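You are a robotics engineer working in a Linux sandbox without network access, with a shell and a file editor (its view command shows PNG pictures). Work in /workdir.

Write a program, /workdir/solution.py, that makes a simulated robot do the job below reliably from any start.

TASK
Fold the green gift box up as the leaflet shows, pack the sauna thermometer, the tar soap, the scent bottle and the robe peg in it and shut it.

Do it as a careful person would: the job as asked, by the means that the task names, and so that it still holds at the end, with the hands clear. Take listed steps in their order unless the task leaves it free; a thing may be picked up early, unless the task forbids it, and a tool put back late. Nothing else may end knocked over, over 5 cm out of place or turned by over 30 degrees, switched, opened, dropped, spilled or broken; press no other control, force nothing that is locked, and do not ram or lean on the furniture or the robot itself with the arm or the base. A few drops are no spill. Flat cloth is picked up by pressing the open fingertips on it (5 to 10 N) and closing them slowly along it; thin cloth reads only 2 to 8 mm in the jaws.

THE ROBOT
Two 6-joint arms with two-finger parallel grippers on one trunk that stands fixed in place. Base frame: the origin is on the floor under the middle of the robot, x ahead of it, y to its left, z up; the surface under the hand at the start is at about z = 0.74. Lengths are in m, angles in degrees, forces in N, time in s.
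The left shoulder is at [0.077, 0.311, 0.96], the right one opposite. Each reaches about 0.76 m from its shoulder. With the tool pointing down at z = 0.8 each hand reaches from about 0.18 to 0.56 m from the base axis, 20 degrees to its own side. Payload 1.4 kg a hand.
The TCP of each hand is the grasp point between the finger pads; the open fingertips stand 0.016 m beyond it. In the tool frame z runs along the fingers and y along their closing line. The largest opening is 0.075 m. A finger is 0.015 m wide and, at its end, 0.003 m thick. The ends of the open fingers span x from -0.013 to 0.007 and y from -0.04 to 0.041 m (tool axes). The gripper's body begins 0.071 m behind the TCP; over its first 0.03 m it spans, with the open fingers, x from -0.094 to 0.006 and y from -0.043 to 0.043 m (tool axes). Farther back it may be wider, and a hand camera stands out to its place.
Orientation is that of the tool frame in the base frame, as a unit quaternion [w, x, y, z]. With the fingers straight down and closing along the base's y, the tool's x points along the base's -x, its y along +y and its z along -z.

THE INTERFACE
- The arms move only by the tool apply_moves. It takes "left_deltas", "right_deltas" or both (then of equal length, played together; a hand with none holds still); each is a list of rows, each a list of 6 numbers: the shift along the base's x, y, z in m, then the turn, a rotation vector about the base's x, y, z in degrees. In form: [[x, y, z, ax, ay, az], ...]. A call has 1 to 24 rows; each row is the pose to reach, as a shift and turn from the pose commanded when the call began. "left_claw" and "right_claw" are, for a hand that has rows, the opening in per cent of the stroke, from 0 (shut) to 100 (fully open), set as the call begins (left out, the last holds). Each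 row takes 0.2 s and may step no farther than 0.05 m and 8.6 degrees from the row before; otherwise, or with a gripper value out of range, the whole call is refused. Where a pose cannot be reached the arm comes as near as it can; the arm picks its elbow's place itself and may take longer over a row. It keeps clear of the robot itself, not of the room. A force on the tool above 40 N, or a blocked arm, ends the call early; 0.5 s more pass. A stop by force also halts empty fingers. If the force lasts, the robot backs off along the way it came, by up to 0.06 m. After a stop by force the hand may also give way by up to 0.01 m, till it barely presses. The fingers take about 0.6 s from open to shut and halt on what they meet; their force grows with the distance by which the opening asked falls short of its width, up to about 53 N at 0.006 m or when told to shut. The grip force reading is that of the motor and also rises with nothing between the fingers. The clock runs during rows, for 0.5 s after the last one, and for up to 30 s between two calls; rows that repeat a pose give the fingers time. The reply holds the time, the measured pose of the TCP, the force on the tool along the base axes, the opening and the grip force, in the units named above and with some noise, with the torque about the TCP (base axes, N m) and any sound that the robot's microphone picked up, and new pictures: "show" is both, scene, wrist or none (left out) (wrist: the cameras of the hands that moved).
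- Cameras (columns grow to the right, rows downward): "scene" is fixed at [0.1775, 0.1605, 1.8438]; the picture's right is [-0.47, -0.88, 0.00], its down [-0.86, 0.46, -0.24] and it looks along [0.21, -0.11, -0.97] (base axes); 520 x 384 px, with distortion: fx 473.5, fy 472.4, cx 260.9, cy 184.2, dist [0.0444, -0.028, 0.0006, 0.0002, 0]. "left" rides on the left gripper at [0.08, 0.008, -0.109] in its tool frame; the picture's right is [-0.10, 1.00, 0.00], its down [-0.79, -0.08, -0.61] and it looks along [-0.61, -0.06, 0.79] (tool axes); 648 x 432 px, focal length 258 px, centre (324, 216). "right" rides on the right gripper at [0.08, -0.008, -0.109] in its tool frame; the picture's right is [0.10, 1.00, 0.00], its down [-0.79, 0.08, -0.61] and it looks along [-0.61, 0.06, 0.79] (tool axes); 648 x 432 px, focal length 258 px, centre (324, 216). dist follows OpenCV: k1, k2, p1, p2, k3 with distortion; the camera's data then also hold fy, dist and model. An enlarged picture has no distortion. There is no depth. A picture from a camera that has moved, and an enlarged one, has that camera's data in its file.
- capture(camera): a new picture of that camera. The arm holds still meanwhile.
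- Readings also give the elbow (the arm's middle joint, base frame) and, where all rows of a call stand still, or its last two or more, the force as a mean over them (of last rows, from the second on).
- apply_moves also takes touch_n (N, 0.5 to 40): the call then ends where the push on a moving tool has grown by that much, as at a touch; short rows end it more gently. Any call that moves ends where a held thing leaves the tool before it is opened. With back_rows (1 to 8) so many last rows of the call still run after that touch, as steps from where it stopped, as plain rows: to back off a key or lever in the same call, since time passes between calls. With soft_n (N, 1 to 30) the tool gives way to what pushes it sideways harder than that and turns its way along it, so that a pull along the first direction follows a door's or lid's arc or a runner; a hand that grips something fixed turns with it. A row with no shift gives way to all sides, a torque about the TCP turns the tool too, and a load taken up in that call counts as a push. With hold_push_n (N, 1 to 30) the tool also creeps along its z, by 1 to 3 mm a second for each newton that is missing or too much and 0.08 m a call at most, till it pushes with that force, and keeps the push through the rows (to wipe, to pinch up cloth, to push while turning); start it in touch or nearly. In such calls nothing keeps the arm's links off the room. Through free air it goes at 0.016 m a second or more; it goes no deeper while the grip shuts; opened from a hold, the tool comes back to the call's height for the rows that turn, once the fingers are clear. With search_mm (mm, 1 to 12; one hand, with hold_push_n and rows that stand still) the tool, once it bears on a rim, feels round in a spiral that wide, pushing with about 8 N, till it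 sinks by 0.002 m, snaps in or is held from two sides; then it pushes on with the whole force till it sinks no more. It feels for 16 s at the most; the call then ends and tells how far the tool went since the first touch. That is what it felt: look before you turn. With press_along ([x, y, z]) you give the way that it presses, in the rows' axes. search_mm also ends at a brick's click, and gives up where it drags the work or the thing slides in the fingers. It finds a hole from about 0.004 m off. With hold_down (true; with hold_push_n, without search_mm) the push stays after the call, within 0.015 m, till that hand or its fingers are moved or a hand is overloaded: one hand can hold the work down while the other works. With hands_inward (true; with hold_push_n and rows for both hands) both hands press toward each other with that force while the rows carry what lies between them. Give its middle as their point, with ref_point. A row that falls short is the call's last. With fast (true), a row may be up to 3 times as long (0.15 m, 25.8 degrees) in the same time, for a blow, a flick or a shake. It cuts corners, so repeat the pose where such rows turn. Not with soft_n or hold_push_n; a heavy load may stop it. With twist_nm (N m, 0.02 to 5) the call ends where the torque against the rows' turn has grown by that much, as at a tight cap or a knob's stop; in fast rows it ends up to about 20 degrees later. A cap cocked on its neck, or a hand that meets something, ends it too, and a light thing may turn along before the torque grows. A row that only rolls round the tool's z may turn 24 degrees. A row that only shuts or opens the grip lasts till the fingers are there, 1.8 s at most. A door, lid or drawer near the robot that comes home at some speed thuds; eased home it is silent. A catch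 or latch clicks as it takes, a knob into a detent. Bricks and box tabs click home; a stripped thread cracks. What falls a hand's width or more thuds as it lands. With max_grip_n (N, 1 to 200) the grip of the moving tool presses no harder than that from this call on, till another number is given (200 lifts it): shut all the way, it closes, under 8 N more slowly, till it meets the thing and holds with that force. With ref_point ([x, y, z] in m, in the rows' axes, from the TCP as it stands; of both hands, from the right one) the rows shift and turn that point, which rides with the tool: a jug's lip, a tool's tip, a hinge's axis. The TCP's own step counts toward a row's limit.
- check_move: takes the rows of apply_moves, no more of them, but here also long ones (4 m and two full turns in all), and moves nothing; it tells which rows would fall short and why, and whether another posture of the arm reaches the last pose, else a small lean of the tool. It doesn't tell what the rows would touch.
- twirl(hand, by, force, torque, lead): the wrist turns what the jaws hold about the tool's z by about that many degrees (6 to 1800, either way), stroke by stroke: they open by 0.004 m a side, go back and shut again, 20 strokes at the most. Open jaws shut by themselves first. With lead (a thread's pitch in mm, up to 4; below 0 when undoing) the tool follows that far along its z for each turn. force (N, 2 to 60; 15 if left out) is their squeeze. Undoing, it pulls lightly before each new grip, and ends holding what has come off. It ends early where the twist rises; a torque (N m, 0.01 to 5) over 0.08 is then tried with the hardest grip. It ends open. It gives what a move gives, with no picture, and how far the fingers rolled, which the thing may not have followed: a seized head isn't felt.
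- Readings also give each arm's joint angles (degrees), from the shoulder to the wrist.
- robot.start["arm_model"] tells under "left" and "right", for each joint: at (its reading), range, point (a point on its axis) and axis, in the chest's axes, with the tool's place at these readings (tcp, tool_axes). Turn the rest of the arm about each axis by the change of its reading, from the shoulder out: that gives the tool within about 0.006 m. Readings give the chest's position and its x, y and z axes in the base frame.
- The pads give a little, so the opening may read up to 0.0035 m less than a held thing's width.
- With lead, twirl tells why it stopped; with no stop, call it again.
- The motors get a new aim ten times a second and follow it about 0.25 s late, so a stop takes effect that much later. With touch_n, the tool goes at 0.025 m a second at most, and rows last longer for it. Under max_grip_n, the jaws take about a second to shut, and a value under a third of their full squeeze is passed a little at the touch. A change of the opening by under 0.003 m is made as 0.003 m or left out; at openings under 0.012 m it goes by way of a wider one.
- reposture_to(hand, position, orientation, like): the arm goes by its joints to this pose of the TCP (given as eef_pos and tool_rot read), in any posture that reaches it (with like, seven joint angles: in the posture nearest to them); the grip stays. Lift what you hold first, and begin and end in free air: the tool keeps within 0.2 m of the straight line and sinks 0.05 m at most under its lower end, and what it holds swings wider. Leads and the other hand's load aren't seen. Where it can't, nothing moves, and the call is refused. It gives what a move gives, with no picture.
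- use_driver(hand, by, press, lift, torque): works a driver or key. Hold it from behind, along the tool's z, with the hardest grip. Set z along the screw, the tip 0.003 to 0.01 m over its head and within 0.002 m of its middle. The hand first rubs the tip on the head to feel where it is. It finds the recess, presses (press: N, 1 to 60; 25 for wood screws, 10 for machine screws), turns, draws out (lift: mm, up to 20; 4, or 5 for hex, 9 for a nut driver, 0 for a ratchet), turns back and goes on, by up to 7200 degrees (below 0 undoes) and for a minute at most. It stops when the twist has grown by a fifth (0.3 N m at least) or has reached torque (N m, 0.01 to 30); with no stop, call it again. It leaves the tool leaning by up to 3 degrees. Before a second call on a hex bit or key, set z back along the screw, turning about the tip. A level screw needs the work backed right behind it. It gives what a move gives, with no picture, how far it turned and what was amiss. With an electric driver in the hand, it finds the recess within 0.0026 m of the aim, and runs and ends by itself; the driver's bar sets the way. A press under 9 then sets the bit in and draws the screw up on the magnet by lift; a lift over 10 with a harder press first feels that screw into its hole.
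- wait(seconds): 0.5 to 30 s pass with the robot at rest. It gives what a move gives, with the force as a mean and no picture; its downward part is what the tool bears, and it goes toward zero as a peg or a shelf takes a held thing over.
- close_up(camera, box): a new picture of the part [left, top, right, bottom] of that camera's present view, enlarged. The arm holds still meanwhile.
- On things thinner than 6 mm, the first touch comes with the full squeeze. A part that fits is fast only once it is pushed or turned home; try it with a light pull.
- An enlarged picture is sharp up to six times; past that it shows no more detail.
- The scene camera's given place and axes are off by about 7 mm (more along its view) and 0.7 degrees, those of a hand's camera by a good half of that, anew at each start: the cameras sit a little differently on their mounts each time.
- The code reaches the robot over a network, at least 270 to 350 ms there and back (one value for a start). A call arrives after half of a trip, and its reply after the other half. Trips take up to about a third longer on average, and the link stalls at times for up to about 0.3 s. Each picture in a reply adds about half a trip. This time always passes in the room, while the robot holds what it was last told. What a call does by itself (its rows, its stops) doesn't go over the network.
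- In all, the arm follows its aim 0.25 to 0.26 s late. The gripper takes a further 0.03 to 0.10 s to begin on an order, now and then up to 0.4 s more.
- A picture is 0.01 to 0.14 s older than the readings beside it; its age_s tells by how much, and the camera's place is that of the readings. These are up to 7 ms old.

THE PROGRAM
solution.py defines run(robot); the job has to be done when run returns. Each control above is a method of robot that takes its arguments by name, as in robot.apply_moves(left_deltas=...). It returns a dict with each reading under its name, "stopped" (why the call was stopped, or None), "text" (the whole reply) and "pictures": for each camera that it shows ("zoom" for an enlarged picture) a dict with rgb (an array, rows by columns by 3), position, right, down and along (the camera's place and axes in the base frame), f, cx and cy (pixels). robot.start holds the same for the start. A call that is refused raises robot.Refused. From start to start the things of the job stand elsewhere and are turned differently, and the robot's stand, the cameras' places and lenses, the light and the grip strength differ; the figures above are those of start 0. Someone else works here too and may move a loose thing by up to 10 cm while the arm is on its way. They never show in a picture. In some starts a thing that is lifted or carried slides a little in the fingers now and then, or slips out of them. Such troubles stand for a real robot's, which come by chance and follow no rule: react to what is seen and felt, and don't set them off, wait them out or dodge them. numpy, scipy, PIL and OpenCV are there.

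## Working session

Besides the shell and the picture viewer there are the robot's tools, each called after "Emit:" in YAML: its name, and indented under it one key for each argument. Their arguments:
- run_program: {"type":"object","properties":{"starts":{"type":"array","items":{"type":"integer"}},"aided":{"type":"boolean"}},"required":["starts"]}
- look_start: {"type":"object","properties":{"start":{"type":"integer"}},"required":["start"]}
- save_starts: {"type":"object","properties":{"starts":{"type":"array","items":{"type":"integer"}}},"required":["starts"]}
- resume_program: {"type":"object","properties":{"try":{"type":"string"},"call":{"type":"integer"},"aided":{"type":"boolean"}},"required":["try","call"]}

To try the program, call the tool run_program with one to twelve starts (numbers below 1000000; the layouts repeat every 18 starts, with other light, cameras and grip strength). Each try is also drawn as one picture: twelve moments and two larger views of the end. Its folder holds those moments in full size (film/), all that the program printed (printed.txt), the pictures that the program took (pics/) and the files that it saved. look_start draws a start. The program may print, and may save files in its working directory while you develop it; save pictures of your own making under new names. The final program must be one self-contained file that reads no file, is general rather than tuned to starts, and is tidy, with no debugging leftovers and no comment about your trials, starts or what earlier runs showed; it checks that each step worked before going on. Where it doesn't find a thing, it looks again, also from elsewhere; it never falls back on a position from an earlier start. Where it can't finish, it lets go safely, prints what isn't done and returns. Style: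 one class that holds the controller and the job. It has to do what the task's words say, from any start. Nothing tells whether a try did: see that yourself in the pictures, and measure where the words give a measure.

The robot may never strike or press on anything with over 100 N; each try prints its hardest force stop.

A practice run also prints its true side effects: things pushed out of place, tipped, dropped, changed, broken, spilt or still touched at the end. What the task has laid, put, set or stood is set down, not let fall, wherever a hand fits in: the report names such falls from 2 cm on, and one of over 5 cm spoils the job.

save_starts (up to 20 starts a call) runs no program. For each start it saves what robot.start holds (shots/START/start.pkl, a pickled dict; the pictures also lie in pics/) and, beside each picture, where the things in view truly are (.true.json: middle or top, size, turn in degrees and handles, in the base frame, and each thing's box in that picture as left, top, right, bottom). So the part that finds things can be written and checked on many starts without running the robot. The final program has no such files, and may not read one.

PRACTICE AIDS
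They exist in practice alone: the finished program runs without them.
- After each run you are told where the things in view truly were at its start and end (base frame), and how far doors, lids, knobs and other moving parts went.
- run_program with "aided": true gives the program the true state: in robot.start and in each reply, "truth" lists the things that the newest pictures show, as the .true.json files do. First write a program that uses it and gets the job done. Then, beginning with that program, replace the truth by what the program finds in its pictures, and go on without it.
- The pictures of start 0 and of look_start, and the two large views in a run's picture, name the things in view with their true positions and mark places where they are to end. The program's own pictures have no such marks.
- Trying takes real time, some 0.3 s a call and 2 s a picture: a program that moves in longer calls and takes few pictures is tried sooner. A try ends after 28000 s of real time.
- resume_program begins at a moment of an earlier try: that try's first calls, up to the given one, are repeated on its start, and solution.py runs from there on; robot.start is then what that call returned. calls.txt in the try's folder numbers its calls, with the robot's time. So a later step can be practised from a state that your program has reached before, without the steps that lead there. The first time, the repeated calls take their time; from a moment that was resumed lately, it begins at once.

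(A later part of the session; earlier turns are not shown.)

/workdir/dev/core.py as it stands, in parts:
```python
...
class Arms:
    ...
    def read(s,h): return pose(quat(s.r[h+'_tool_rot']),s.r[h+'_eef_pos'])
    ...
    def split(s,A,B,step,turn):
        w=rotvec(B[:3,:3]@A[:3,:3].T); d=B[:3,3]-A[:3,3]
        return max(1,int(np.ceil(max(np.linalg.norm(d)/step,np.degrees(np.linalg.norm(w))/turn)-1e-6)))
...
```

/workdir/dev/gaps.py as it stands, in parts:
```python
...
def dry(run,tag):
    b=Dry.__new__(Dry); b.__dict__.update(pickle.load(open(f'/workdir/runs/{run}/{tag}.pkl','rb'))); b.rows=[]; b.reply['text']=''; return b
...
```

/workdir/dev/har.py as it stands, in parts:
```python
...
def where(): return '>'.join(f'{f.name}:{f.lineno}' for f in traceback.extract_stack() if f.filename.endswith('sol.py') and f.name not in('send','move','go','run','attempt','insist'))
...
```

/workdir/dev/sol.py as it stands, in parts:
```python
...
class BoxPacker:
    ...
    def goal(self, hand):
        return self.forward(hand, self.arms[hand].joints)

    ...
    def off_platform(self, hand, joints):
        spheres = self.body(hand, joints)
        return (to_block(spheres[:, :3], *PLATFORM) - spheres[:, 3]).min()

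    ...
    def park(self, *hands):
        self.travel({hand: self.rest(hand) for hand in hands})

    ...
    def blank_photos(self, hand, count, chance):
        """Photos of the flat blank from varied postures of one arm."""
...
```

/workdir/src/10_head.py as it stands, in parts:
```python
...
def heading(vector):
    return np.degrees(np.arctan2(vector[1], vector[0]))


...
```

```bash
cd /workdir; cat src/50_fold.py src/60_lid.py
```

```text
    # ------------------------------------------------------------------ folding the outer panels

    def crease(self, name, along=0, finger=1, lean=0):
        """A crease on the table as a hand works at it: x points out over the flat panel and z up.

        finger is 1 if the finger on the tool's +y is the outer one; lean is about the closing line.
        """
        panel = PANELS[name]
        out = np.cross(Z, panel.axis)
        frame = pose(np.stack([out, np.cross(Z, out), Z], 1), panel.pivot * [1, 1, 0] + np.abs(panel.axis) * along)
        rim = PANELS['inner wall' if name == 'wall top' else name].outline
        return SimpleNamespace(frame=self.box @ frame, finger=finger, lean=lean,
                               length=(rim @ out[:2]).max() - panel.pivot @ out)

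    @staticmethod
    def pad(crease, side, out, up, width, roll, force=(0, 0), torque=0):
        """An aim that puts the outer (side 1) or inner (side -1) fingertip at a spot by a crease."""
        turn = rotation(Y * roll) @ rotation(X * crease.lean) @ np.stack([Y * crease.finger, X * crease.finger, -Z], 1)
        spot = [out, 0, up + .007 * abs(sincos(crease.lean)[0])]
        frame = crease.frame @ pose(turn, spot) @ shift(0, -side * crease.finger * width / 2, 0)
        return pushing(frame, crease.frame[:3, ::2] @ force, apply(crease.frame, spot), -crease.frame[:3, 1] * torque)

    def nip(self, name, hand, *where, inset=.018, press=22, roll=-26):
        """Lifts a flat panel's edge: one finger presses inside the crease and the hand rolls over it."""
        crease = self.crease(name, *where)
        span = inset + crease.length
        opening = min(STROKE, span + .008)

        def aim(width, roll, force=0, torque=0, up=CARD):
            return self.pad(crease, -1, -inset, up, width, roll, (0, -force), torque)

        self.approach({hand: aim(opening, -5)[0]}, {hand: opening})
        self.go(hand, aim(opening, 2.5, up=.008), aim(opening, 2.5), aim(opening, 2.5, press))
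        self.go(hand, aim(span + .001, 3, press), jaw=span - .016, grip=7, hold=1)
        self.go(hand, aim(span, 3, press), grip=10.5)
        width = self.arms[hand].width
        self.go(hand, aim(width, 3, press), aim(width, -2, press, .2), aim(width - .001, roll / 2, press - 1, .3),
                aim(width - .003, roll, press - 5, .3), grip=16, step=.03, turn=7, ramp=9)
        self.go(hand, aim(STROKE, -8, 8), aim(STROKE, -5, up=.008), aim(STROKE, -5, up=.07),
                jaw=STROKE, grip=200, step=.02, turn=8)
        self.angles[name] = 12

    def holding(self, recipe):
        return tool(apply(self.box, [*recipe.spot, CARD]), *recipe.hold)

    def hold_down(self, hand, spot, force):
        self.go(hand, lifted(spot, .005), spot, pushing(spot, -Z * force), step=.02)

    def lift_off(self, hand):
        spot = self.goal(hand)
        self.go(hand, spot, lifted(spot, .08), step=.025, ramp=8)

    def sweep(self, name, end):
        """Sweeps a raised panel over to an angle with the outer finger, while the other hand holds the box."""
        recipe, start = EDGES[name], max(10, self.angles[name])
        hand, crease = recipe.sweep[0], self.crease(name, *recipe.sweep[1:])
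        spot, depth = self.holding(recipe), min(.012, crease.length * sincos(start)[0])

        def step(aims, jaw=None, force=recipe.force, **options):
            holds = [pushing(spot, -Z * force - .4 * wrench[:3] * [1, 1, 0]) for _, wrench in aims]
            self.move({hand: aims, OTHER[hand]: holds}, jaw and {hand: jaw}, **{'step': .01, 'ramp': 3, **options})

        def edge(angle, force, gap=0, below=depth):
            sin, cos = sincos(angle)
            return self.pad(crease, 1, crease.length * cos + gap, crease.length * sin - below, STROKE, recipe.rolls[0], force)

        def arc(angle, push, below):
            sin, cos = sincos(angle)
            return edge(angle, (-push * cos - 4 * sin, 4 * cos - push * sin), 0, max(depth, below))

        def face(angle, force):
            sin, cos = sincos(angle)
            radius = crease.length - .01
            return self.pad(crease, 1, radius * cos + CARD / 2 * sin, radius * sin + CARD / 2 * (1 - cos), .03,
                            np.interp(angle, (90, 150), (0, recipe.rolls[1])), (-force * sin, force * cos))

        self.approach({hand: edge(start, (0, 0), .008)[0], OTHER[hand]: spot}, {hand: STROKE, OTHER[hand]: 0})
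        self.hold_down(OTHER[hand], spot, recipe.force)
        step([edge(start, (0, 0), .008, depth - .002), edge(start, (0, -1), .007), edge(start, (-3, -1))]
             + ([edge(start, (-6.5, -1))] if start < 45 else []), step=.015)
        rise = [arc(*stop) for stop in ((15, 8, 0), (25, 6.5, 0), (35, 4, .004), (50, 2.5, .008), (65, 1, .01), (80, 0, .01))
                if stop[0] > start + 3]
        for aims, ramp in ((rise[:2], 1.5), (rise[2:], 3)):
            if aims:
                step(aims, ramp=ramp)
        angle, force = max(80, start), min(5, recipe.push)
        for _ in range(7):
            ahead = min(end, angle + 38)
            step([face((angle + ahead) / 2, force), face(ahead, force if ahead < end else max(force, recipe.push))], .03,
                 recipe.force * (.75 if ahead < 125 else .5))
            out, _, up = apply(inverse(crease.frame) @ self.tip(hand), Y * crease.finger * self.arms[hand].width / 2)
            angle = heading([out, up - .007 * abs(sincos(crease.lean)[0])]) % 360
            if ahead == end and angle > end - 12:
                break
            force = np.clip(force + (ahead - angle) * .09, 3, 12)
        self.wait(3)
        self.angles[name] = np.interp(end, *SPRING_BACK)
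        self.angles.update({ear: -40 for ear in EARS if PANELS[ear].parent == name})
        back = [face(angle, 0) for angle in np.linspace(end - 15, self.angles[name] - 20, 4)]
        step(back + [pushing(self.raised(hand, shift(*crease.frame[:3, 0] * .006) @ back[-1][0], .08), np.zeros(3))],
             force=.4 * recipe.force, step=.015, ramp=6)
        self.lift_off(OTHER[hand])

    def fold_edge(self, name):
        """Folds an outer panel so far over that it springs back to where it should rest."""
        recipe = EDGES[name]
        low, wish = recipe.rest
        end = np.interp(wish, *SPRING_BACK[::-1])
        self.loose = [name] + [other for other, panel in PANELS.items() if panel.parent == name]

        def fold():
            nonlocal end
            self.place_box(recipe.station)
            if self.angles[name] < 20:
                self.nip(name, *recipe.nip)
                self.observe()
            elif self.angles[name] > wish - 30:
                end = min(172, end + (wish - self.angles[name]) / .65)
            self.sweep(name, end)

        self.achieve(f'the {name} is not folded up', fold, lambda: self.angles[name] >= low)

    # ------------------------------------------------------------------ the ears and the front wall

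    def steadying(self, hand):
        """Where a hand holds the blank down while the other works at the far end of the floor."""
        return self.over_box([0, .185, CARD]) if hand == R else self.over_box([0, -.16, CARD], -90, 20, -90)

    def at_ear(self, name, angle, force=0, gap=.006):
        """An aim for the shut fingertips on the outer face of an ear that is folded by an angle."""
        panel, postures = PANELS[name], np.transpose(EARS[name][1])
        frame = panel_frames({panel.parent: 90, name: angle})[name]
        spot = np.copysign([.1015 + np.interp(angle, (0, 70), (.012, .03)),
                            abs(panel.pivot[1]) + np.interp(angle, (10, 70), (.05, .038))], panel.outline[0])
        turns = (np.interp(angle, postures[0], values) for values in postures[1:])
        return pushing(self.over_box(apply(frame, [*spot, -gap]), *turns), (self.box @ frame)[:3, 2] * force)

    def fold_ear(self, name):
        hand, aim = EARS[name][0], partial(self.at_ear, name)
        start, spot = min(self.angles[name] - 3, -45) if self.angles[name] < 40 else 0, self.steadying(OTHER[hand])
        self.approach({hand: aim(start, 0, .022)[0], OTHER[hand]: spot}, {hand: 0, OTHER[hand]: STROKE})
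        self.hold_down(OTHER[hand], spot, 15)
        self.go(hand, aim(start, 0, .022), *map(aim, np.linspace(start, 0, 4)))
        self.go(hand, *(aim(angle, .7) for angle in (*range(15, 166, 15), 170)), step=.012)
        self.wait(2)
        self.go(hand, aim(140), lifted(aim(130)[0], .04))
        self.lift_off(OTHER[hand])
        self.angles[name] = 92

    def nudge(self, name):
        """Pushes a side upright, where the friction in its crease holds it."""
        sign, inward = np.sign(PANELS[name].pivot[0]), 1 if self.angles[name] < 90 else -1

        def aim(gap, force=0):
            out = .048 * sincos(90 + 3 * inward)[1] + (.006 + gap) * inward
            return pushing(self.over_box([sign * (.1015 + out), .05 if inward > 0 else .02, .038], 70, 10 - 10 * sign, 70),
                           self.box[:3, 0] * -sign * inward * force)

        self.approach({R: aim(.025)[0], L: self.steadying(L)}, {R: 0, L: STROKE})
        self.hold_down(L, self.steadying(L), 15)
        self.go(R, aim(.025), aim(.012), aim(0, 1.5), step=.01, hold=1)
        self.go(R, aim(.02), lifted(aim(.02)[0], .04))
        self.lift_off(L)
        self.angles[name] = 90

    def fold_ears(self, end):
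        """Folds in the two ears of the far or the near side, and sets that side upright."""
        def fold(name):
            self.place_box(end + ' ears')
            self.fold_ear(name)

        self.loose = [*SIDES_UP, *EARS]
        for name in (end + ' front ear', end + ' back ear'):
            self.achieve(f'the {name} is not folded in', partial(fold, name), lambda: self.angles[name] > 78)
        self.achieve(None, partial(self.nudge, end + ' side'), lambda: 86 < self.angles[end + ' side'] < 92.6, tries=3)

    def at_front(self, side, out, up, width, roll, force=(0, 0)):
        """An aim for the left hand's outer or inner fingertip by the front crease; lengths are in mm."""
        return self.pad(self.crease('front wall'), side, out / 1000, up / 1000, width / 1000, roll, force)

    def go_front(self, *aims, jaw=None, **options):
        self.go(L, *aims, jaw=jaw and jaw / 1000, **{'step': .012, 'ramp': 3, **options})

    def front_spot(self, name, y):
        """How far a spot on the front panels is from the front crease, in mm, and its angle from the table."""
        _, y, z = apply(panel_frames(self.angles)[name], [0, y, 0]) - PANELS['front wall'].pivot * [1, 1, 0]
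        return 1000 * np.hypot(y, z), heading([-y, z])

    def hook_front(self, radius, start, end):
        """Gets the outer finger under a spot of the front panels and lifts it round the front crease."""
        def aim(angle, push, lift, gap=0):
            sin, cos = sincos(angle)
            below = np.clip(radius * sin - 2.5, 0, 10)
            roll = np.interp(angle, (20, 90), (36, 28))
            return self.at_front(1, radius * cos - below * .65 * cos + 2 * sin + gap, radius * sin - below, 75, roll,
                                 (-push * cos - lift * sin, lift * cos - push * sin))

        lift, low = 230 / radius, -1 if start < 10 else 0
        self.approach({L: aim(start, 0, 0, 16)[0], R: self.floor_hold()}, {L: STROKE, R: 0})
        self.hold_down(R, self.floor_hold(), 20)
        self.go_front(aim(start, 0, 0, 16), aim(start, 0, low, 12), aim(start, 3, low), aim(start, 4, 1))
        self.go_front(*(aim(angle, np.interp(angle, (10, 50), (3.5, 0)), lift) for angle in np.linspace(start, end, 8)[1:]))
        return aim

    def floor_hold(self):
        return self.over_box([0, .045, CARD], 0, 28, 90)

    def over_front(self, angle, width, roll=0, force=6, radius=33):
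        """An aim for the inner fingertip on the inner wall, when that is rolled over by an angle."""
        (sin, cos), (top_sin, top_cos) = sincos(angle), sincos(min(90, .72 * angle))
        return self.at_front(-1, 1.5 * cos - 6.7 * top_sin - radius * sin, 49.6 + 6.7 * top_cos + radius * cos + 1.5 * sin,
                             width, roll, (-force * cos, -force * sin))

    def lift_front(self):
        """Gives the flat front wall its first fold."""
        self.nip('wall top', L, .022, inset=.016, press=24, roll=-30)
        self.observe()
        radius, start = self.front_spot('inner wall', -.183)
        aim = self.hook_front(radius, max(3.5, start), 70)
        self.go_front(aim(55, 0, 1), aim(40, 0, 0), aim(25, 0, 0, 12), lifted(aim(25, 0, 0, 18)[0], .07), step=.02)
        self.lift_off(R)
        self.angles.update(zip(FRONT, (27, 10, 2)))

    def raise_front(self):
        """Raises the front wall and gets the fingers either side of its upper panels."""
        def arc(angle, push, gap=0):
            sin, cos = sincos(angle)
            return self.at_front(-1, radius * cos + 3.5 + gap, radius * sin - min(17, angle / 3), 0, 20,
                                 (-push, push * cos / 3))

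        if self.curl() > 65:
            self.hook_front(*self.front_spot('wall top', -.131), 90)
            for up, width, roll in ((32, 75, 22), (30, 58, 14), (28, 44, 12)):
                self.go_front(self.at_front(1, 2, up, width, roll, (-4, 0)), jaw=width)
            return
        radius, start = self.front_spot('inner wall', -.183)
        self.approach({L: arc(start, 0, 15)[0], R: self.floor_hold()}, {L: 0, R: 0})
        self.hold_down(R, self.floor_hold(), 20)
        self.go_front(arc(start, 0, 15), arc(start, 1),
                      *(arc(angle, 3) for angle in np.linspace(start, 80 + start - self.angles['front wall'], 7)[1:]))
        self.go_front(self.over_front(max(25, self.curl() + 10), 0, 15, 4, 28))
        self.go_front(self.over_front(60, 46, 15, 5, 30), jaw=46, step=.02)

    def curl(self):
        return self.angles['wall top'] + self.angles['inner wall']

    def astride(self, roll, press=0, up=22):
        return self.at_front(0, -3.5, up, 0, roll, (0, -press))

    def roll_front(self):
        """Rolls the inner wall down over the ears and draws it down till its tabs click into their slots."""
        step, astride, clicks = self.go_front, self.astride, self.clicks
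        for angle, width, roll in ((75, 46, 22), (90, 46, 16), (105, 43, 10), (120, 41, 4), (135, 35, 0), (150, 27, 0)):
            if angle > min(self.curl(), 125):
                step(self.over_front(angle, width, roll), jaw=width, grip=20)
            if self.tip(L)[2, 3] > self.goal(L)[2, 3] + .014:
                raise RuntimeError('the inner wall is caught')
        step(self.over_front(165, 18, 0, 4), jaw=18, hold=1)
        step(self.at_front(-1, -16, 17, 18, 0), jaw=0, grip=200, hold=8)
        for _ in range(4):
            step(astride(12), jaw=0, hold=2)
            step(astride(0, 6), hold=1)
            step(astride(-12, 12), hold=2)
            step(astride(-8, 4), astride(0), astride(6), jaw=16, hold=1)
            if self.clicks > clicks + 1:
                break
        step(astride(0), jaw=24, hold=1)
        step(astride(0, 0, 65))
        self.lift_off(R)
        self.angles.update(dict.fromkeys(FRONT, 90))

    def press_front(self):
        """Presses the rolled wall home."""
        self.approach({L: self.astride(0, 0, 51)[0]}, {L: 0})
        self.go_front(self.astride(0, 5, 51), self.astride(0, 21, 51), hold=3)
        self.go_front(self.astride(0, 0, 51), self.astride(0, 0, 70), ramp=6)
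        self.loose = ['front wall']
        self.angles.update(dict.fromkeys(FRONT, 90))

    def fold_front(self):
        def stands():
            return self.angles['front wall'] > 72

        def act():
            self.loose = FRONT
            self.place_box('near ears')
            if stands():
                self.press_front()
            elif self.front_spot('inner wall', -.183)[1] < 20:
                self.lift_front()
            else:
                self.raise_front()
                self.roll_front()

        self.loose = FRONT
        self.achieve('the front wall is not locked', act, lambda: stands() and self.loose != FRONT, tries=8)

    # ------------------------------------------------------------------ the lid

    @staticmethod
    def on_lid(back, lid, along, gap):
        """A spot off the lid's outer face with the back wall and the lid at these angles, and the way in."""
        frame = panel_frames({'back wall': back, 'lid': lid})['lid']
        return apply(frame, [0, PANELS['lid'].pivot[1] + along, -gap]), frame[:3, 2]

    def at_lid(self, place, tilt, force):
        return pushing(self.over_box(place, 0, tilt, 90), self.box[:3, :3] @ force)

    def behind_lid(self, back, lid, force=2, gap=0):
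        """An aim that pushes on the lid's outer face near its end; the lower the lid, the flatter the hand."""
        tilt = np.clip(113 - back - lid, 20, 62)
        place, inward = self.on_lid(back, lid, .132, gap + .002 + .00045 * max(0, 108 - tilt - back - lid))
        return self.at_lid(place, tilt, inward * force - Z * .7 * (back > 80))

    def raise_lid(self):
        """Gives the back wall its first fold: the right hand lifts the flap while the left holds the front wall."""
        def swing(back, force=0, flap=None):
            flap = flap or np.interp(back, (0, 55), (80, 48))
            frame = panel_frames({'back wall': back, 'flap': flap})['flap']
            return self.at_lid(apply(frame, [0, PANELS['flap'].pivot[1] + .013, CARD / 2]), 90 - back - flap,
                               rotation(X * back) @ [0, force, force])

        self.place_box('lid')
        wall = self.wall_grip('front wall')
        self.approach({L: wall, R: swing(0)[0]}, {L: .028, R: .05})
        self.move({L: [wall], R: [shift(*self.box[:3, 1] * .005) @ swing(0)[0]]}, step=.02)
        self.go(L, wall, jaw=0, grip=200, hold=2)
        self.go(R, swing(0), jaw=0, hold=4)
        self.go(R, swing(3, 1.5), *(swing(back, 2) for back in (10, 20, 35, 45, 55)), step=.025, hold=3)
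        rest = swing(17, 0, 57)[0]
        self.go(R, swing(45, 1), swing(30, 0, 55), rest, step=.025)
        self.go(R, rest, jaw=.04, grip=200, hold=3)
        self.go(R, rest @ shift(0, 0, -.04), shift(*self.box[:3, :3] @ [0, .06, .06]) @ rest)
        self.go(L, wall, wall, wall, lifted(wall, .06), jaw=.0225, step=.02)
        self.angles['back wall'] = 15

    def shut_lid(self):
        """Lowers the lid with the right hand and tucks its flap behind the front wall with the left."""
        def span(lid, force=3.5, brace=0, along=.0635, tilt=None):
            place, inward = self.on_lid(90, lid, along, .001)
            tilt = tilt or np.degrees(np.arccos((.0835 - place[1]) / STROKE))
            return pushing(self.over_box(place, 0, tilt, 90) @ shift(0, -STROKE / 2, 0),
                           self.box[:3, :3] @ (inward * force - Y * brace), apply(self.box, place))

        def before(y, z):
            return self.over_box([0, y, z], 0, 50, -90)

        def tuck(lid, flap, force=0, along=.031, gap=0):
            frame = panel_frames({'back wall': 90, 'lid': lid, 'flap': flap})['flap']
            return pushing(before(*apply(frame, [0, PANELS['flap'].pivot[1] + along, -CARD / 2 - gap])[1:]),
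                           self.box[:3, :3] @ [0, force, -.2 * force])

        behind, back, lid = self.behind_lid, self.angles['back wall'], self.angles['lid']
        start = [shift(*self.box[:3, 1] * out) @ behind(back, lid, gap=.005)[0] for out in (.08, .05, 0)]
        brace = self.over_box([0, -.083, .045], 0, 40, -90) @ shift(0, -.006, 0)
        self.approach({L: brace @ shift(0, 0, -.025), R: start[0]}, {L: .012, R: 0})
        self.move({L: [brace @ shift(0, 0, -.025), brace], R: start[1:2]})
        self.go(L, pushing(brace, [0, -3, -10]), ramp=5)
        stops = ((25, 5, 1), (40, 10, 1), (55, 15, 1.5), (70, 20, 1.5), (85, 25), (90, 34), (90, 45), (90, 56))
        self.go(R, start[2], *(behind(*stop) for stop in stops if sum(stop[:2]) > min(back + lid, 130)))
        self.go(R, span(50, 2, along=.11, tilt=30), jaw=STROKE, step=.03)
        self.go(R, span(50, along=.05, tilt=30), span(52, along=.05, tilt=40), span(54), step=.01)
        self.go(L, brace, brace @ shift(0, 0, -.03), jaw=.018, ramp=5)
        self.go(L, before(-.125, .095), jaw=0)
        self.go(R, span(60), span(68), hold=1)
        self.angles.update({'back wall': 90, 'lid': 67})
        self.check_box(L, ['lid'])
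        lid = self.angles['lid']
        if abs(lid - 67) > 12:
            raise RuntimeError('the lid has not come down')
        self.loose = ['back wall', 'lid', 'flap']
        self.go(L, tuck(lid, 35, gap=.008), tuck(lid, 50, 1), step=.008)
        for stops in (((65, 3), (80, 5)), ((95, 6.5), (112, 7.5))):
            self.move({L: [tuck(lid, *stop) for stop in stops], R: [span(68, brace=force) for _, force in stops]},
                      step=.005, hold=2)
        self.move({L: [tuck(75, 110, 7.5, .027), tuck(81, 105, 7, .018)], R: [span(76, 5, 7), span(83, 6, 6)]},
                  step=.004, hold=1)
        self.move({L: [tuck(81, 100, 0, .018), before(-.1, .07), before(-.14, .1)], R: [span(84, 6)]}, ramp=4)
        self.go(R, span(88, 8), span(90, 12), hold=2, ramp=3)
        self.go(R, span(90, 0), span(80, 0), shift(*self.box[:3, :3] @ [0, .14, .1]) @ span(80, 0)[0])
        self.angles.update({'back wall': 90, 'lid': 92, 'flap': 88})

    def close_lid(self):
        def act():
            if self.angles['back wall'] + self.angles['lid'] < 12:
                return self.raise_lid()
            return self.shut_lid()

        self.loose = ['back wall', 'lid']
        self.achieve('the lid is not shut', act, lambda: self.angles['back wall'] + self.angles['lid'] > 175, tries=6)
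```

```bash
cd /workdir; cat dev/har.py dev/nipx.py dev/mk.py dev/ed.py; cat tools/sm tools/lg tools/wl tools/smk tools/py
```

```text
"""development harness: logging, truth, checkpoints"""
import sys, pickle, time, os, traceback
sys.path.insert(0,'/workdir/dev')
from sol import *
np.set_printoptions(precision=4,suppress=True,linewidth=200,formatter={'int':str})
TN={'front wall':'front wall','wall top':'wall top','inner wall':'inner wall','back wall':'back wall','lid':'lid','lid flap':'flap'}
for a,b in (('right','near'),('left','far')):
    for k in ('side','front ear','back ear'): TN[f'{a} {k}']=f'{b} {k}'
    TN[f'{a} lid wing']=f'{b} wing'
def short(k): return 'front' if k=='front wall' else ''.join(w[0] for w in k.split()) if ' ' in k else k
class Wrap:
    def __init__(s,robot): s._r=robot; s.n=0; s.start=robot.start; s.Refused=robot.Refused; s.truth={}; s.fresh=set(); s.f=open('log.txt','w'); s.t=robot.start.get('t',0); s.note(robot.start)
    def note(s,r):
        T=r.get('truth') or []
        if T: s.fresh=set()
        for t in T: k=t['name'].replace('green gift box ',''); s.truth[k]=t; s.fresh.add(k)
        s.t=r.get('t',s.t)
    def log(s,*a): print(f'[{s.n} {s.t:.0f}s]',*a,file=s.f,flush=True)
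    def __getattr__(s,k):
        f=getattr(s._r,k)
        def g(**a):
            s.n+=1; r=f(**a); s.note(r)
            if k in('apply_moves','wait','reposture_to'):
                ex=[l for l in r['text'].split('\n') if not l.startswith(('t:','left_','right_','chest','left joints','right joints','stops so far'))]
                if ex: s.log('TEXT',ex,'rows',len(a.get('left_deltas',a.get('right_deltas',[]))),where())
            return r
        return g
def where(): return '>'.join(f'{f.name}:{f.lineno}' for f in traceback.extract_stack() if f.filename.endswith('sol.py') and f.name not in('send','move','go','run','attempt','insist'))
class Dev(BoxPacker):
    def __init__(s,robot,src=None):
        w=Wrap(robot); s.shots=[]; s.W=np.eye(4)
        if src:
            d=pickle.load(open(f'/workdir/runs/{src}.pkl','rb')); w.n=d.pop('_n'); t=d.pop('_truth'); t.update(w.truth); w.truth=t
            s.__dict__.update(d); s.robot=w
        else: super().__init__(w)
    def log(s,*a): s.robot.log(*a)
    def mark(s,tag):
        d={k:v for k,v in s.__dict__.items() if k not in('robot','shots')}; d['_n']=s.robot.n; d['_truth']=s.robot.truth
        d['reply']={k:v for k,v in s.reply.items() if k!='pictures'}
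        pickle.dump(d,open(tag+'.pkl','wb')); s.log('MARK',tag)
    def tangles(s):
        o={}
        for k,v in TN.items():
            if s.mirrored: v=v.replace('near','@').replace('far','near').replace('@','far')
            if k in s.robot.truth: o[v]=s.robot.truth[k]['now']
        return o
    def tbox(s,raw=False):
        T=s.robot.truth; b=T['green gift box']; ang={v:T[k]['now'] for k,v in TN.items() if k in T}; F=panel_frames(ang)
        P=[[0,0]];Q=[b['centre'][:2]]; B=on_table(*b['centre'][:2],b['yaw'])
        for k,v in TN.items():
            if k in s.robot.fresh and 'ear' not in k and 'wing' not in k:
                P.append(apply(F[v],PANELS[v].pivot)[:2]); Q.append(T[k]['pivot'][:2])
        if len(P)>2:
            P=np.array(P);Q=np.array(Q); p=P-P.mean(0);q=Q-Q.mean(0); a=heading([(p*q).sum(),(p[:,0]*q[:,1]-p[:,1]*q[:,0]).sum()])
            B=on_table(*(Q.mean(0)-rotation(Z*a)[:2,:2]@P.mean(0)),a)
        if s.mirrored: B=MIRROR@B@np.diag([-1.,1,1,1])
        return B if raw else s.W@B
    def tthing(s,k):
        t=s.robot.truth[k]; T=pose(rotation(Z*t['yaw']),t['centre'])
        return s.W@s.flip@T@s.flip
    def align(s): s.W=s.box@inverse(s.tbox(True)); s.log('align',s.W[:2,3]*1000,round(heading(s.W[:,0]),2))
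    def photo(s,hand):
        p=super().photo(hand); aided=bool(s.robot.truth)
        s.shots.append(dict(hand=hand,rgb=np.clip(p.rgb+.5,0,255).astype(np.uint8),posture=p.posture,where=where(),n=s.robot.n,cam=s.camera(p),box=s.box,angles=dict(s.angles),loose=list(s.loose),
            goal=s.goal(hand),tip=s.tip(hand),dq=p.posture[0]+s.arms[hand].offset-s.arms[hand].joints,lean=s.arms[hand].lean,width=s.arms[hand].width,
            **(dict(tbox=s.tbox(True),tangles=s.tangles(),truth=dict(s.robot.truth),fresh=set(s.robot.fresh)) if aided else {})))
        return p
    USE_TRUTH=False
    def state(s,a=None):
        a=a or s.tangles(); B=s.tbox()
        return f"box {B[0,3]:.3f},{B[1,3]:.3f},{heading(B[:,0])%360:.0f} "+' '.join(f'{short(k)}={v:.0f}' for k,v in a.items() if abs(v)>.5)
    def trace(s,tag):
        if s.robot.truth: s.log(tag,s.state(),'e',*[((s.tip(h)-s.goal(h))[:3,3]@s.box[:3,:3]*1000).round().astype(int) for h in (L,R)])
    watch=None
    def send(s,paths,options):
        try: super().send(paths,options)
        finally:
            if 'travel' not in where():
                w=where().split('>'); w=[x for x in w if not x.startswith(('go_front','step','<lambda','achieve','hold_down','lift_off'))][-1]; extra=''
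                if s.robot.truth and s.box is not None:
                    a=s.tangles(); old=getattr(s,'was',{}); s.was=a
                    extra=' '.join(f'{short(k)}={v:.0f}' for k,v in a.items() if abs(v-old.get(k,0))>1.5 or k in (s.watch or ()))+' b'+str((inverse(s.box)@s.tbox())[:2,3].__mul__(1000).round().astype(int))
                s.log('~',w[:4]+w.split(':')[1][-2:],extra,*[f"{h[0]}{((s.tip(h)-s.goal(h))[:3,3]@s.box[:3,:3]*1000).round().astype(int)}w{s.arms[h].width*1000:.0f}" for h in paths if s.box is not None])
    def note(s,t): s.log('TROUBLE',t,'|','>'.join(f'{f.name}:{f.lineno}' for f in traceback.extract_tb(t.__traceback__)))
    def calibrate(s,photos,most):
        r=super().calibrate(photos,most); e=np.sort(s.last_errors); s.log('cal',len(e),r,e[[len(e)//2,-2,-1]].round(1))
        if s.robot.truth: s.align()
        return r
    clicks=0; loose=[]
    def measure(s,photos,names):
        before=s.box; super().measure(photos,names); aided=bool(s.robot.truth)
        if not aided:
            if names!=(): s.log('seen',f"{s.box[0,3]:.3f},{s.box[1,3]:.3f},{heading(s.box[:,0])%360:.0f}",' '.join(f'{short(k)}={v:.0f}' for k,v in s.angles.items() if k in names))
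            return
        d=inverse(s.tbox())@s.box; a=s.tangles(); e=f'{d[0,3]*1000:.0f},{d[1,3]*1000:.0f},{heading(d[:,0]):.1f}'
        if names==():
            if np.linalg.norm(d[:2,3])>.004: s.log('check err',e)
            if s.USE_TRUTH: s.box=s.tbox()
            return
        last=getattr(s,'shown',{}); s.shown=a; B=s.tbox()
        s.log(f'seen {B[0,3]:.3f},{B[1,3]:.3f},{heading(B[:,0])%360:.0f} e{e}',' '.join(f'{short(k)}={v:.0f}'+(f'({s.angles[k]-v:+.0f})' if abs(s.angles[k]-v)>2.5 else '') for k,v in a.items() if k in names and (abs(v-last.get(k,0))>2 or abs(s.angles[k]-v)>3.5)))
        if s.USE_TRUTH: s.box=s.tbox(); s.angles.update(a)
    def find_thing(s,name,photos,around=None):
        F=super().find_thing(name,photos,around); e=''
        if F is not None and name in s.robot.truth: d=inverse(s.tthing(name))@F; e=f"err {d[0,3]*1000:.0f},{d[1,3]*1000:.0f},{heading(d[:,0]):.0f} at {F[0,3]:.2f},{F[1,3]:.2f} tilt {s.robot.truth[name]['tilt']}"
        s.log('thing',name[-6:],len(photos),f'{s.last_score:.2f}',e); return F
    def play(s,last=99,first=None):
        first=getattr(s,'step',0) if first is None else first
        for i,step in enumerate(s.steps()):
            if first<=i<=last: s.step=i; s.insist(step); s.step=i+1; s.mark(f's{i}')
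    def save(s):
        s.mark('end')
        for x in s.shots: x['rgb']=cv2.imencode('.png',x['rgb'])[1]
        pickle.dump(s.shots,open('shots.pkl','wb'))
def load(run,tag='end'):
    d=pickle.load(open(f'/workdir/runs/{run}/{tag}.pkl','rb')); b=Dev.__new__(Dev); b.__dict__.update(d)
    S=pickle.load(open(f'/workdir/runs/{run}/shots.pkl','rb'))
    for x in S: x['rgb']=cv2.imdecode(x['rgb'],1).astype(np.float32)
    return b,[SimpleNamespace(**x) for x in S]
def source(robot):
    import glob,re
    t=robot.start['t']
    if t<1: return None
    for f in sorted(glob.glob('/workdir/runs/*/log.txt'))[::-1]:
        for m in list(re.finditer(r'^\[\d+ (\d+)s\] MARK (\w+)',open(f).read(),re.M))[::-1]:
            if abs(int(m[1])-t)<3:
                p=f[14:-7]+m[2]; r=pickle.load(open(f'/workdir/runs/{p}.pkl','rb'))['reply']
                if all(np.abs(np.subtract(r[k],robot.start[k])).max()<.002 for k in('left_eef_pos','right_eef_pos')): return p
    raise Exception('no checkpoint')
def guarded(robot,job,src=None,cls=Dev):
    src=src or source(robot)
    b=cls(robot,src)
    try: job(b)
    except Exception: b.log(traceback.format_exc()); print(traceback.format_exc().split('\n')[-2])
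    finally: b.save()
from har import *
class N(Dev):
    P=dict(r0=3,g1=7,g2=10.5,g3=16,inset=.018,press=22,close=.016)
    def nip(self, name, hand, *where, inset=None, press=None, roll=-26):
        P=SimpleNamespace(**self.P); inset=inset or P.inset; press=press or P.press; r0=P.r0
        crease = self.crease(name, *where); span = inset + crease.length; opening = min(STROKE, span + .008); arm=self.arms[hand]; o=[]
        def aim(width, roll, force=0, torque=0, up=CARD):
            return self.pad(crease, -1, -inset, up, width, roll, (0, -force), torque)
        def rec():
            T=inverse(crease.frame)@self.tip(hand); a,b=(apply(T,Y*s*crease.finger*arm.width/2)*1000 for s in (-1,1))
            o.append(f"in {a[0]:.0f},{a[2]:.1f} out {b[0]-crease.length*1000:.0f},{b[2]:.1f} f{self.reply[arm.name+'_finger_force']:.0f} a{self.tangles()[name]:.0f}")
        self.approach({hand: aim(opening, -5)[0]}, {hand: opening})
        self.go(hand, aim(opening, r0-.5, up=.008), aim(opening, r0-.5), aim(opening, r0-.5, press)); rec()
        self.go(hand, aim(span + .001, r0, press), jaw=span - P.close, grip=P.g1, hold=1); rec()
        self.go(hand, aim(span, r0, press), grip=P.g2); rec()
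        width = self.arms[hand].width
        self.go(hand, aim(width, r0, press), aim(width, -2, press, .2), aim(width - .001, roll / 2, press - 1, .3),
                aim(width - .003, roll, press - 5, .3), grip=P.g3, step=.03, turn=7, ramp=9)
        self.go(hand, aim(STROKE, -8, 8), aim(STROKE, -5, up=.008), aim(STROKE, -5, up=.07), jaw=STROKE, grip=200, step=.02, turn=8)
        self.angles[name] = 12; self.loose=[name]; self.observe()
        self.log('NIP',name,round(self.tangles()[name],1),' | '.join(o))
    def series(s,names=('far side','near side','far wing','near wing','flap')):
        for name in names:
            s.place_box(EDGES[name].station); s.nip(name,*EDGES[name].nip)
"""mk.py [final]: joins src/*.py into dev/sol.py (and solution.py if final)"""
import glob,sys
s=''.join(open(f).read() for f in sorted(glob.glob('/workdir/src/*.py')))
open('/workdir/dev/sol.py','w').write(s)
if len(sys.argv)>1: open('/workdir/solution.py','w').write(s)
import re
def sub(f,a,b,n=1):
    s=open('/workdir/src/'+f).read(); assert s.count(a)>=1,(f,a[:60]); open('/workdir/src/'+f,'w').write(s.replace(a,b) if n==0 else s.replace(a,b,n))
def method(f,name,new):
    s=open('/workdir/src/'+f).read()
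    m=re.search(r'^(    @\w+\n)?    def '+name+r'\(.*?(?=^\n    (@|def |# ---)|\Z)',s,re.S|re.M); assert m,name
    new=new.strip('\n')+'\n' if new.strip() else ''
    rest=s[m.end():]
    if not new and rest.startswith('\n'): rest=rest[1:]
    open('/workdir/src/'+f,'w').write(s[:m.start()]+new+rest)
#!/bin/bash
# sm [run prefix] : one-glance summary
r=${1:-$(ls /workdir/runs | tail -1 | cut -c1-3)}
for d in /workdir/runs/${r}*; do echo "== $(basename $d) $(grep MARK $d/log.txt | sed 's/\[\([0-9]*\) .*MARK \(.*\)/\2@\1/' | tr '\n' ' ')"; grep "TROUBLE\|Unfinished\|Error\|thud\|crack" $d/log.txt | grep -v "^  " | sed 's/achieve:[0-9]*>//g; s/attempt:[0-9]*>//g; s/<lambda>:[0-9]*>//g; s/>go:[0-9]*//; s/>move:[0-9]*>send:[0-9]*//; s/; the commanded pose is now the measured one//' | cut -c1-${W:-170} | head -${N:-8}; done
#!/bin/bash
# lg [run prefix] : compact logs of the last run
r=${1:-$(ls /workdir/runs | tail -1 | cut -c1-3)}
for d in /workdir/runs/${r}*; do echo "== $(basename $d)"; grep -v "^  \|Traceback\|^$\| align \|MARK\|${T:-\] ~ }" $d/log.txt | sed 's/array//g; s/achieve:[0-9]*>//g; s/<lambda>:[0-9]*>//g; s/>go:[0-9]*//; s/>move:[0-9]*>send:[0-9]*//; s/out of reach, approached as far as the arm can: //' | grep -v "${V:-ZZZZ}" | cut -c1-${W:-200} | tail -${N:-70}; grep MARK $d/log.txt | sed 's/\[\([0-9]*\) .*MARK \(.*\)/\2@\1/' | tr '\n' ' '; echo; done
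#!/bin/bash
# wl run from to : watch lines between two call numbers
awk -v a=$2 -v b=$3 '{n=substr($1,2)+0} n>=a && n<=b' /workdir/runs/$1/log.txt | sed 's/ [0-9]*s\] ~//; s/^\[//; s/achieve:[0-9]*>//g; s/  */ /g' | cut -c1-${W:-170}
#!/bin/bash
cd /workdir; printf '%s\n' "$@" | xargs -P2 -I{} sh -c 'tools/py dev/smk.py {} > /tmp/smk_{} 2>&1'; for r in "$@"; do sed 's/np.float64//g; s/[()]//g' /tmp/smk_$r | grep -v '^  File\|^    ' | uniq | cut -c1-260; done
#!/bin/bash
PYTHONPATH=/workdir/dev:/workdir/tools:$PYTHONPATH python3 "$@" 2>&1 | sed 's/np.float64//g; s/np.int64//g; s/np.float32//g; s/array//g'
```

```bash
cd /workdir; cat runs/101_start17/log.txt | cut -c1-330 | head -30; python3 - <<'E'
import re
s=open('/workdir/dev/har.py').read()
s=s.replace("""w=where().split('>'); w=[x for x in w if not x.startswith(('go_front','step','<lambda','achieve','hold_down','lift_off'))][-1]; extra=''""","""w=where().split('>'); w=(['dev:0']+[x for x in w if x and not x.startswith(('go_front','step','<lambda','achieve','hold_down','lift_off'))])[-1]; extra=''""")
open('/workdir/dev/har.py','w').write(s)
E
```

```text
[22 43s] TEXT ["left hand out of reach, approached as far as the arm can: row 4 (row 4: the arm would meet the robot's body; short by 0.011 m and 3.0 degrees)"] rows 9 <genexpr>:1710>look_around:1747>blank_photos:865>travel:594
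[22 43s] TROUBLE a hand fell short of its pose | attempt:1702>look_around:1747>blank_photos:865>travel:594>move:530>send:76>send:553
[23 44s] ~ let_09  b[-2 4] l[0 0 0]w20
[24 46s] ~ let_12  b[-2 4] l[-1 -1 2]w20
[25 47s] ~ let_09  b[-2 4] r[0 0 0]w20
[26 48s] ~ let_12  b[-2 4] r[1 -1 1]w20
[51 96s] TEXT ["left hand out of reach, approached as far as the arm can: row 4 (row 4: the arm would meet the robot's body; short by 0.011 m and 3.0 degrees)"] rows 9 <genexpr>:1710>look_around:1747>blank_photos:865>travel:594
[51 96s] TROUBLE a hand fell short of its pose | attempt:1702>look_around:1747>blank_photos:865>travel:594>move:530>send:76>send:553
[52 97s] ~ let_09  b[-1 4] l[0 0 0]w20
[53 98s] ~ let_12  b[-1 4] l[1 -2 1]w20
[54 100s] ~ let_09  b[-1 4] r[0 -1 0]w20
[55 101s] ~ let_12  b[-1 4] r[0 -1 2]w20
[80 148s] TEXT ["left hand out of reach, approached as far as the arm can: row 4 (row 4: the arm would meet the robot's body; short by 0.011 m and 3.0 degrees)"] rows 9 <genexpr>:1710>look_around:1747>blank_photos:865>travel:594
[80 148s] TROUBLE a hand fell short of its pose | attempt:1702>look_around:1747>blank_photos:865>travel:594>move:530>send:76>send:553
[81 149s] ~ let_09  b[-2 4] l[0 -1 0]w20
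[82 151s] ~ let_12  b[-2 4] l[-1 -2 0]w20
[83 152s] ~ let_09  b[-2 4] r[1 0 0]w20
[84 154s] ~ let_12  b[-2 4] r[0 1 2]w20
[87 158s] Traceback (most recent call last):
  File "/workdir/dev/har.py", line 133, in guarded
    try: job(b)
         ~~~^^^
  File "solution.py", line 3, in <lambda>
    def run(robot): guarded(robot, lambda b:b.play())
                                            ~~~~~~^^
  File "/workdir/dev/har.py", line 110, in play
    if first<=i<=last: s.step=i; s.insist(step); s.step=i+1; s.mark(f's{i}')
                                 ~~~~~~~~^^^^^^
  File "/workdir/dev/sol.py", line 1711, in insist
    raise Unfinished('the arms are hindered')
```

```bash
cd /workdir; cat dev/gaps.py | head -60; cat dev/smk.py
```

```text
import sys; sys.path.insert(0,'/workdir/dev')
from har import *
def cmdq(b,h,q,w):
    t,sag=b.loads(h,q,w); return q-b.arms[h].offset+t*(MOTOR_GIVE+GEAR_GIVE)-sag
def gap(b,ql,qr):
    A,B=b.body(L,ql),b.body(R,qr)
    d=np.linalg.norm(A[:,None,:3]-B[:,:3],axis=2)-A[:,None,3]-B[:,3]; i,j=np.unravel_index(d.argmin(),d.shape); return d.min(),i,j
class Dry(Dev):
    """runs actions without the robot, noting the least gaps"""
    def log(s,*a): pass
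    def send(s,paths,options):
        for pts in zip(*paths.values()):
            for h,(q,w) in zip(paths,pts): s.arms[h].joints=q; s.arms[h].wrench=w
            real={h:a.joints for h,a in s.arms.items()}; cmd={h:cmdq(s,h,a.joints,a.wrench) for h,a in s.arms.items()}
            s.rows.append((real,cmd,where()))
        for h,a in s.arms.items():
            if a.name+'_claw' in options: a.width=max(s.held,options[a.name+'_claw']/100*STROKE)
    def tip(s,h): return s.goal(h)
    def wait(s,t): pass
    def check_box(s,*h): pass
    def look_at(s,*a): pass
    def anchor(s,h): pass
    def note(s,t): print('  TROUBLE',t,'>'.join(f'{f.name}:{f.lineno}' for f in traceback.extract_tb(t.__traceback__)))
    def approach(s,*a,**k): BoxPacker.approach(s,*a,**k)
    def carry(s,name,hand,*a):
        s.held=THINGS[name].width; BoxPacker.carry(s,name,hand,*a); s.held=0
    held=0
    def trace(s,t): pass
    def measure(s,*p): pass
    def photo(s,h): pass
    def report(s,by=lambda w:w.split('>')[0]):
        o={}
        for real,cmd,w in s.rows:
            v=[gap(s,real[L],real[R])[0],gap(s,cmd[L],cmd[R])[0],*(s.clearance(h,real[h]) for h in (L,R)),*(s.clearance(h,cmd[h]) for h in (L,R))]
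            o[by(w)]=np.minimum(o.get(by(w),9),v)
        return o
def dry(run,tag):
    b=Dry.__new__(Dry); b.__dict__.update(pickle.load(open(f'/workdir/runs/{run}/{tag}.pkl','rb'))); b.rows=[]; b.reply['text']=''; return b
def box_points(angles,skip=()):
    F=panel_frames(angles); P=[]
    for n,(k,p) in enumerate(PANELS.items()):
        if k in skip: continue
        q=apply(F[k],RIM[RIM_PANEL==n]+Z*CARD/2); P.append(q[q[:,2]>.008])
    return np.vstack(P)
def shut_spheres(width):
    S=SPHERES.copy(); n=np.sum(S[:,2]>-.07); S[:n,1]-=np.sign(S[:n,1])*(.075-width)/2; return S
def box_gap(b,T,P,width=0):
    S=shut_spheres(width); c=apply(inverse(b.box)@T,S[:,:3])
    return (np.linalg.norm(c[:,None]-P,axis=2)-S[:,3:]).min() if len(P) else 1
def holder_search(b,name,station,angles,xs,ys,top=8,force=None):
    rec=EDGES[name]; h=rec.sweep[0]; o=OTHER[h]; b.box=b.stations[station]; b.angles.update(angles); b.angles[name]=13; b.rows=[]
    b.sweep(name,160); rows=[r for r in b.rows if r[2].count('>')==1 and 'step' in r[2]]
    rows=[rows[i] for i in np.linspace(0,len(rows)-1,14).astype(int)]
    bodies=[(b.body(h,r[0][h]),b.body(h,r[1][h]),np.abs(r[1][o]-r[0][o]).max()) for r in rows]; mx=max(x[2] for x in bodies)
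    P=box_points(b.angles,(name,)); out=[]
    cands=[(rec.spot,rec.hold)]+[((x,y),(yaw,tilt,yaw+tw)) for x in xs for y in ys for yaw in range(-75,136,15) for tilt in (15,27,38) for tw in (-90,-45,0,45,90,135,180,225)]
    for k,(spot,hold) in enumerate(cands):
        if o==L: pass
        T=tool(apply(b.box,[*spot,CARD]),*hold); bg=box_gap(b,T,P)
        if k and bg<.006: continue
import sys,time; sys.path.insert(0,'/workdir/dev')
from keys import *
for run in sys.argv[1:]: smoke(run,'s2',.008)
```

Emit:
look_start:
  start: 17

```text
t: 0.0
left_eef_pos: [0.2703, 0.288, 0.9901]
left_tool_rot: [-0.001, 0.0, 1.0, 0.003]
left_contact_force: [0.0, 0.4, 0.2]
left_ft_torque: [-0.01, 0.01, 0.0]
left_grip_width: 0.0749
left_finger_force: 0.0
left_joint angles: [3.0, -3.7, 0.0, 105.9, 77.9, 90.3, 3.0]
left_elbow: [0.0631, 0.3, 1.2231]
right_eef_pos: [0.3171, -0.3475, 0.95]
right_tool_rot: [-0.005, 0.003, 1.0, -0.004]
right_contact_force: [0.3, 0.1, 0.2]
right_ft_torque: [0.0, 0.0, -0.02]
right_grip_width: 0.0749
right_finger_force: 0.1
right_joint angles: [-8.7, 7.9, 0.0, 103.1, 69.5, 90.6, -8.4]
right_elbow: [0.116, -0.3078, 1.222]
chest position: [0.0002, -0.0002, 0.9599]
chest axes: [[1.0, 0.0, 0.0], [0.0, 1.0, 0.0], [0.0, 0.0, 1.0]]
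pictures: runs/103_start17/pics/000_scene.png, runs/103_start17/pics/000_right.png, runs/103_start17/pics/000_left.png
```

View /workdir/runs/103_start17/pics/000_scene.png

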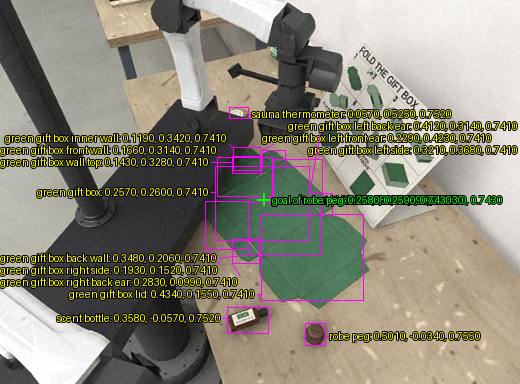

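```bash
cd /workdir; cat > /tmp/t.py <<'E'
from gaps import *
b=dry('101_start17','end')
b.sight_fingertips=lambda h:None
b.park(L,R); b.rows=[]
def photo(h):
    T=b.goal(h); c=[min(b.off_platform(L,r[0][L]),9) for r in b.rows]; c2=[b.off_platform(L,r[1][L]) for r in b.rows]
    print(T[:3,3].round(3), round(heading(-T[:,0])), len(b.rows), (np.array(c)*1000).round().astype(int)[:12], b.arms[L].joints.round())
    b.rows=[]
b.photo=photo
b.blank_photos(L,10,np.random.default_rng(0))
E
tools/py /tmp/t.py; sed -n 18,24p runs/101_start17/calls.txt | cut -c1-300
```

```text
[0.349 0.172 0.843] 37 33 [158 157 156 154 152 148 143 138 130 120 108 103] [ 24.  -2. 138.  17. 102.  55.]
[0.246 0.229 0.87 ] 40 14 [69 71 75 81 88 97 92 83 73 65 60 60] [ -3.  10. 125.  61.  72.  36.]
[0.236 0.242 0.833] 25 9 [60 56 53 53 53 54 54 54 54] [  5.   3. 135.  47.  84.  30.]
[0.215 0.332 0.837] 8 9 [54 53 51 48 45 41 41 41 41] [-10. -17. 148.  41.  91.  -2.]
[0.437 0.17  0.84 ] -60 14 [41 70 86 88 94 104 117 131 147 162 178 178] [ 27.  22. 109.  29.  99. -34.]
[0.376 0.214 0.853] 33 19 [178 169 162 155 150 146 144 143 143 145 147 150] [  8.  23. 103.  54.  86.  41.]
[0.38  0.095 0.826] -38 14 [172 163 156 149 143 138 133 128 125 122 121 119] [ 34.  25. 106.  34.  93.  -4.]
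[0.437 0.156 0.857] -80 14 [121 132 143 155 167 179 192 203 208 214 220 220] [ 24.  29.  92.  50.  86. -55.]
[0.249 0.148 0.831] 44 24 [220 209 199 190 176 163 151 140 131 123 117 111] [ 37.   5. 130.  47. 101.  81.]
[0.43  0.188 0.844] -31 19 [52 66 80 95 106 116 126 136 146 156 166 177] [ 17.  46.  70.  71.  87. -14.]
18 37.4 s apply_moves
19 37.8 s capture
20 40.7 s apply_moves
21 41.0 s capture
22 43.0 s apply_moves
23 44.3 s apply_moves
24 45.7 s apply_moves
```

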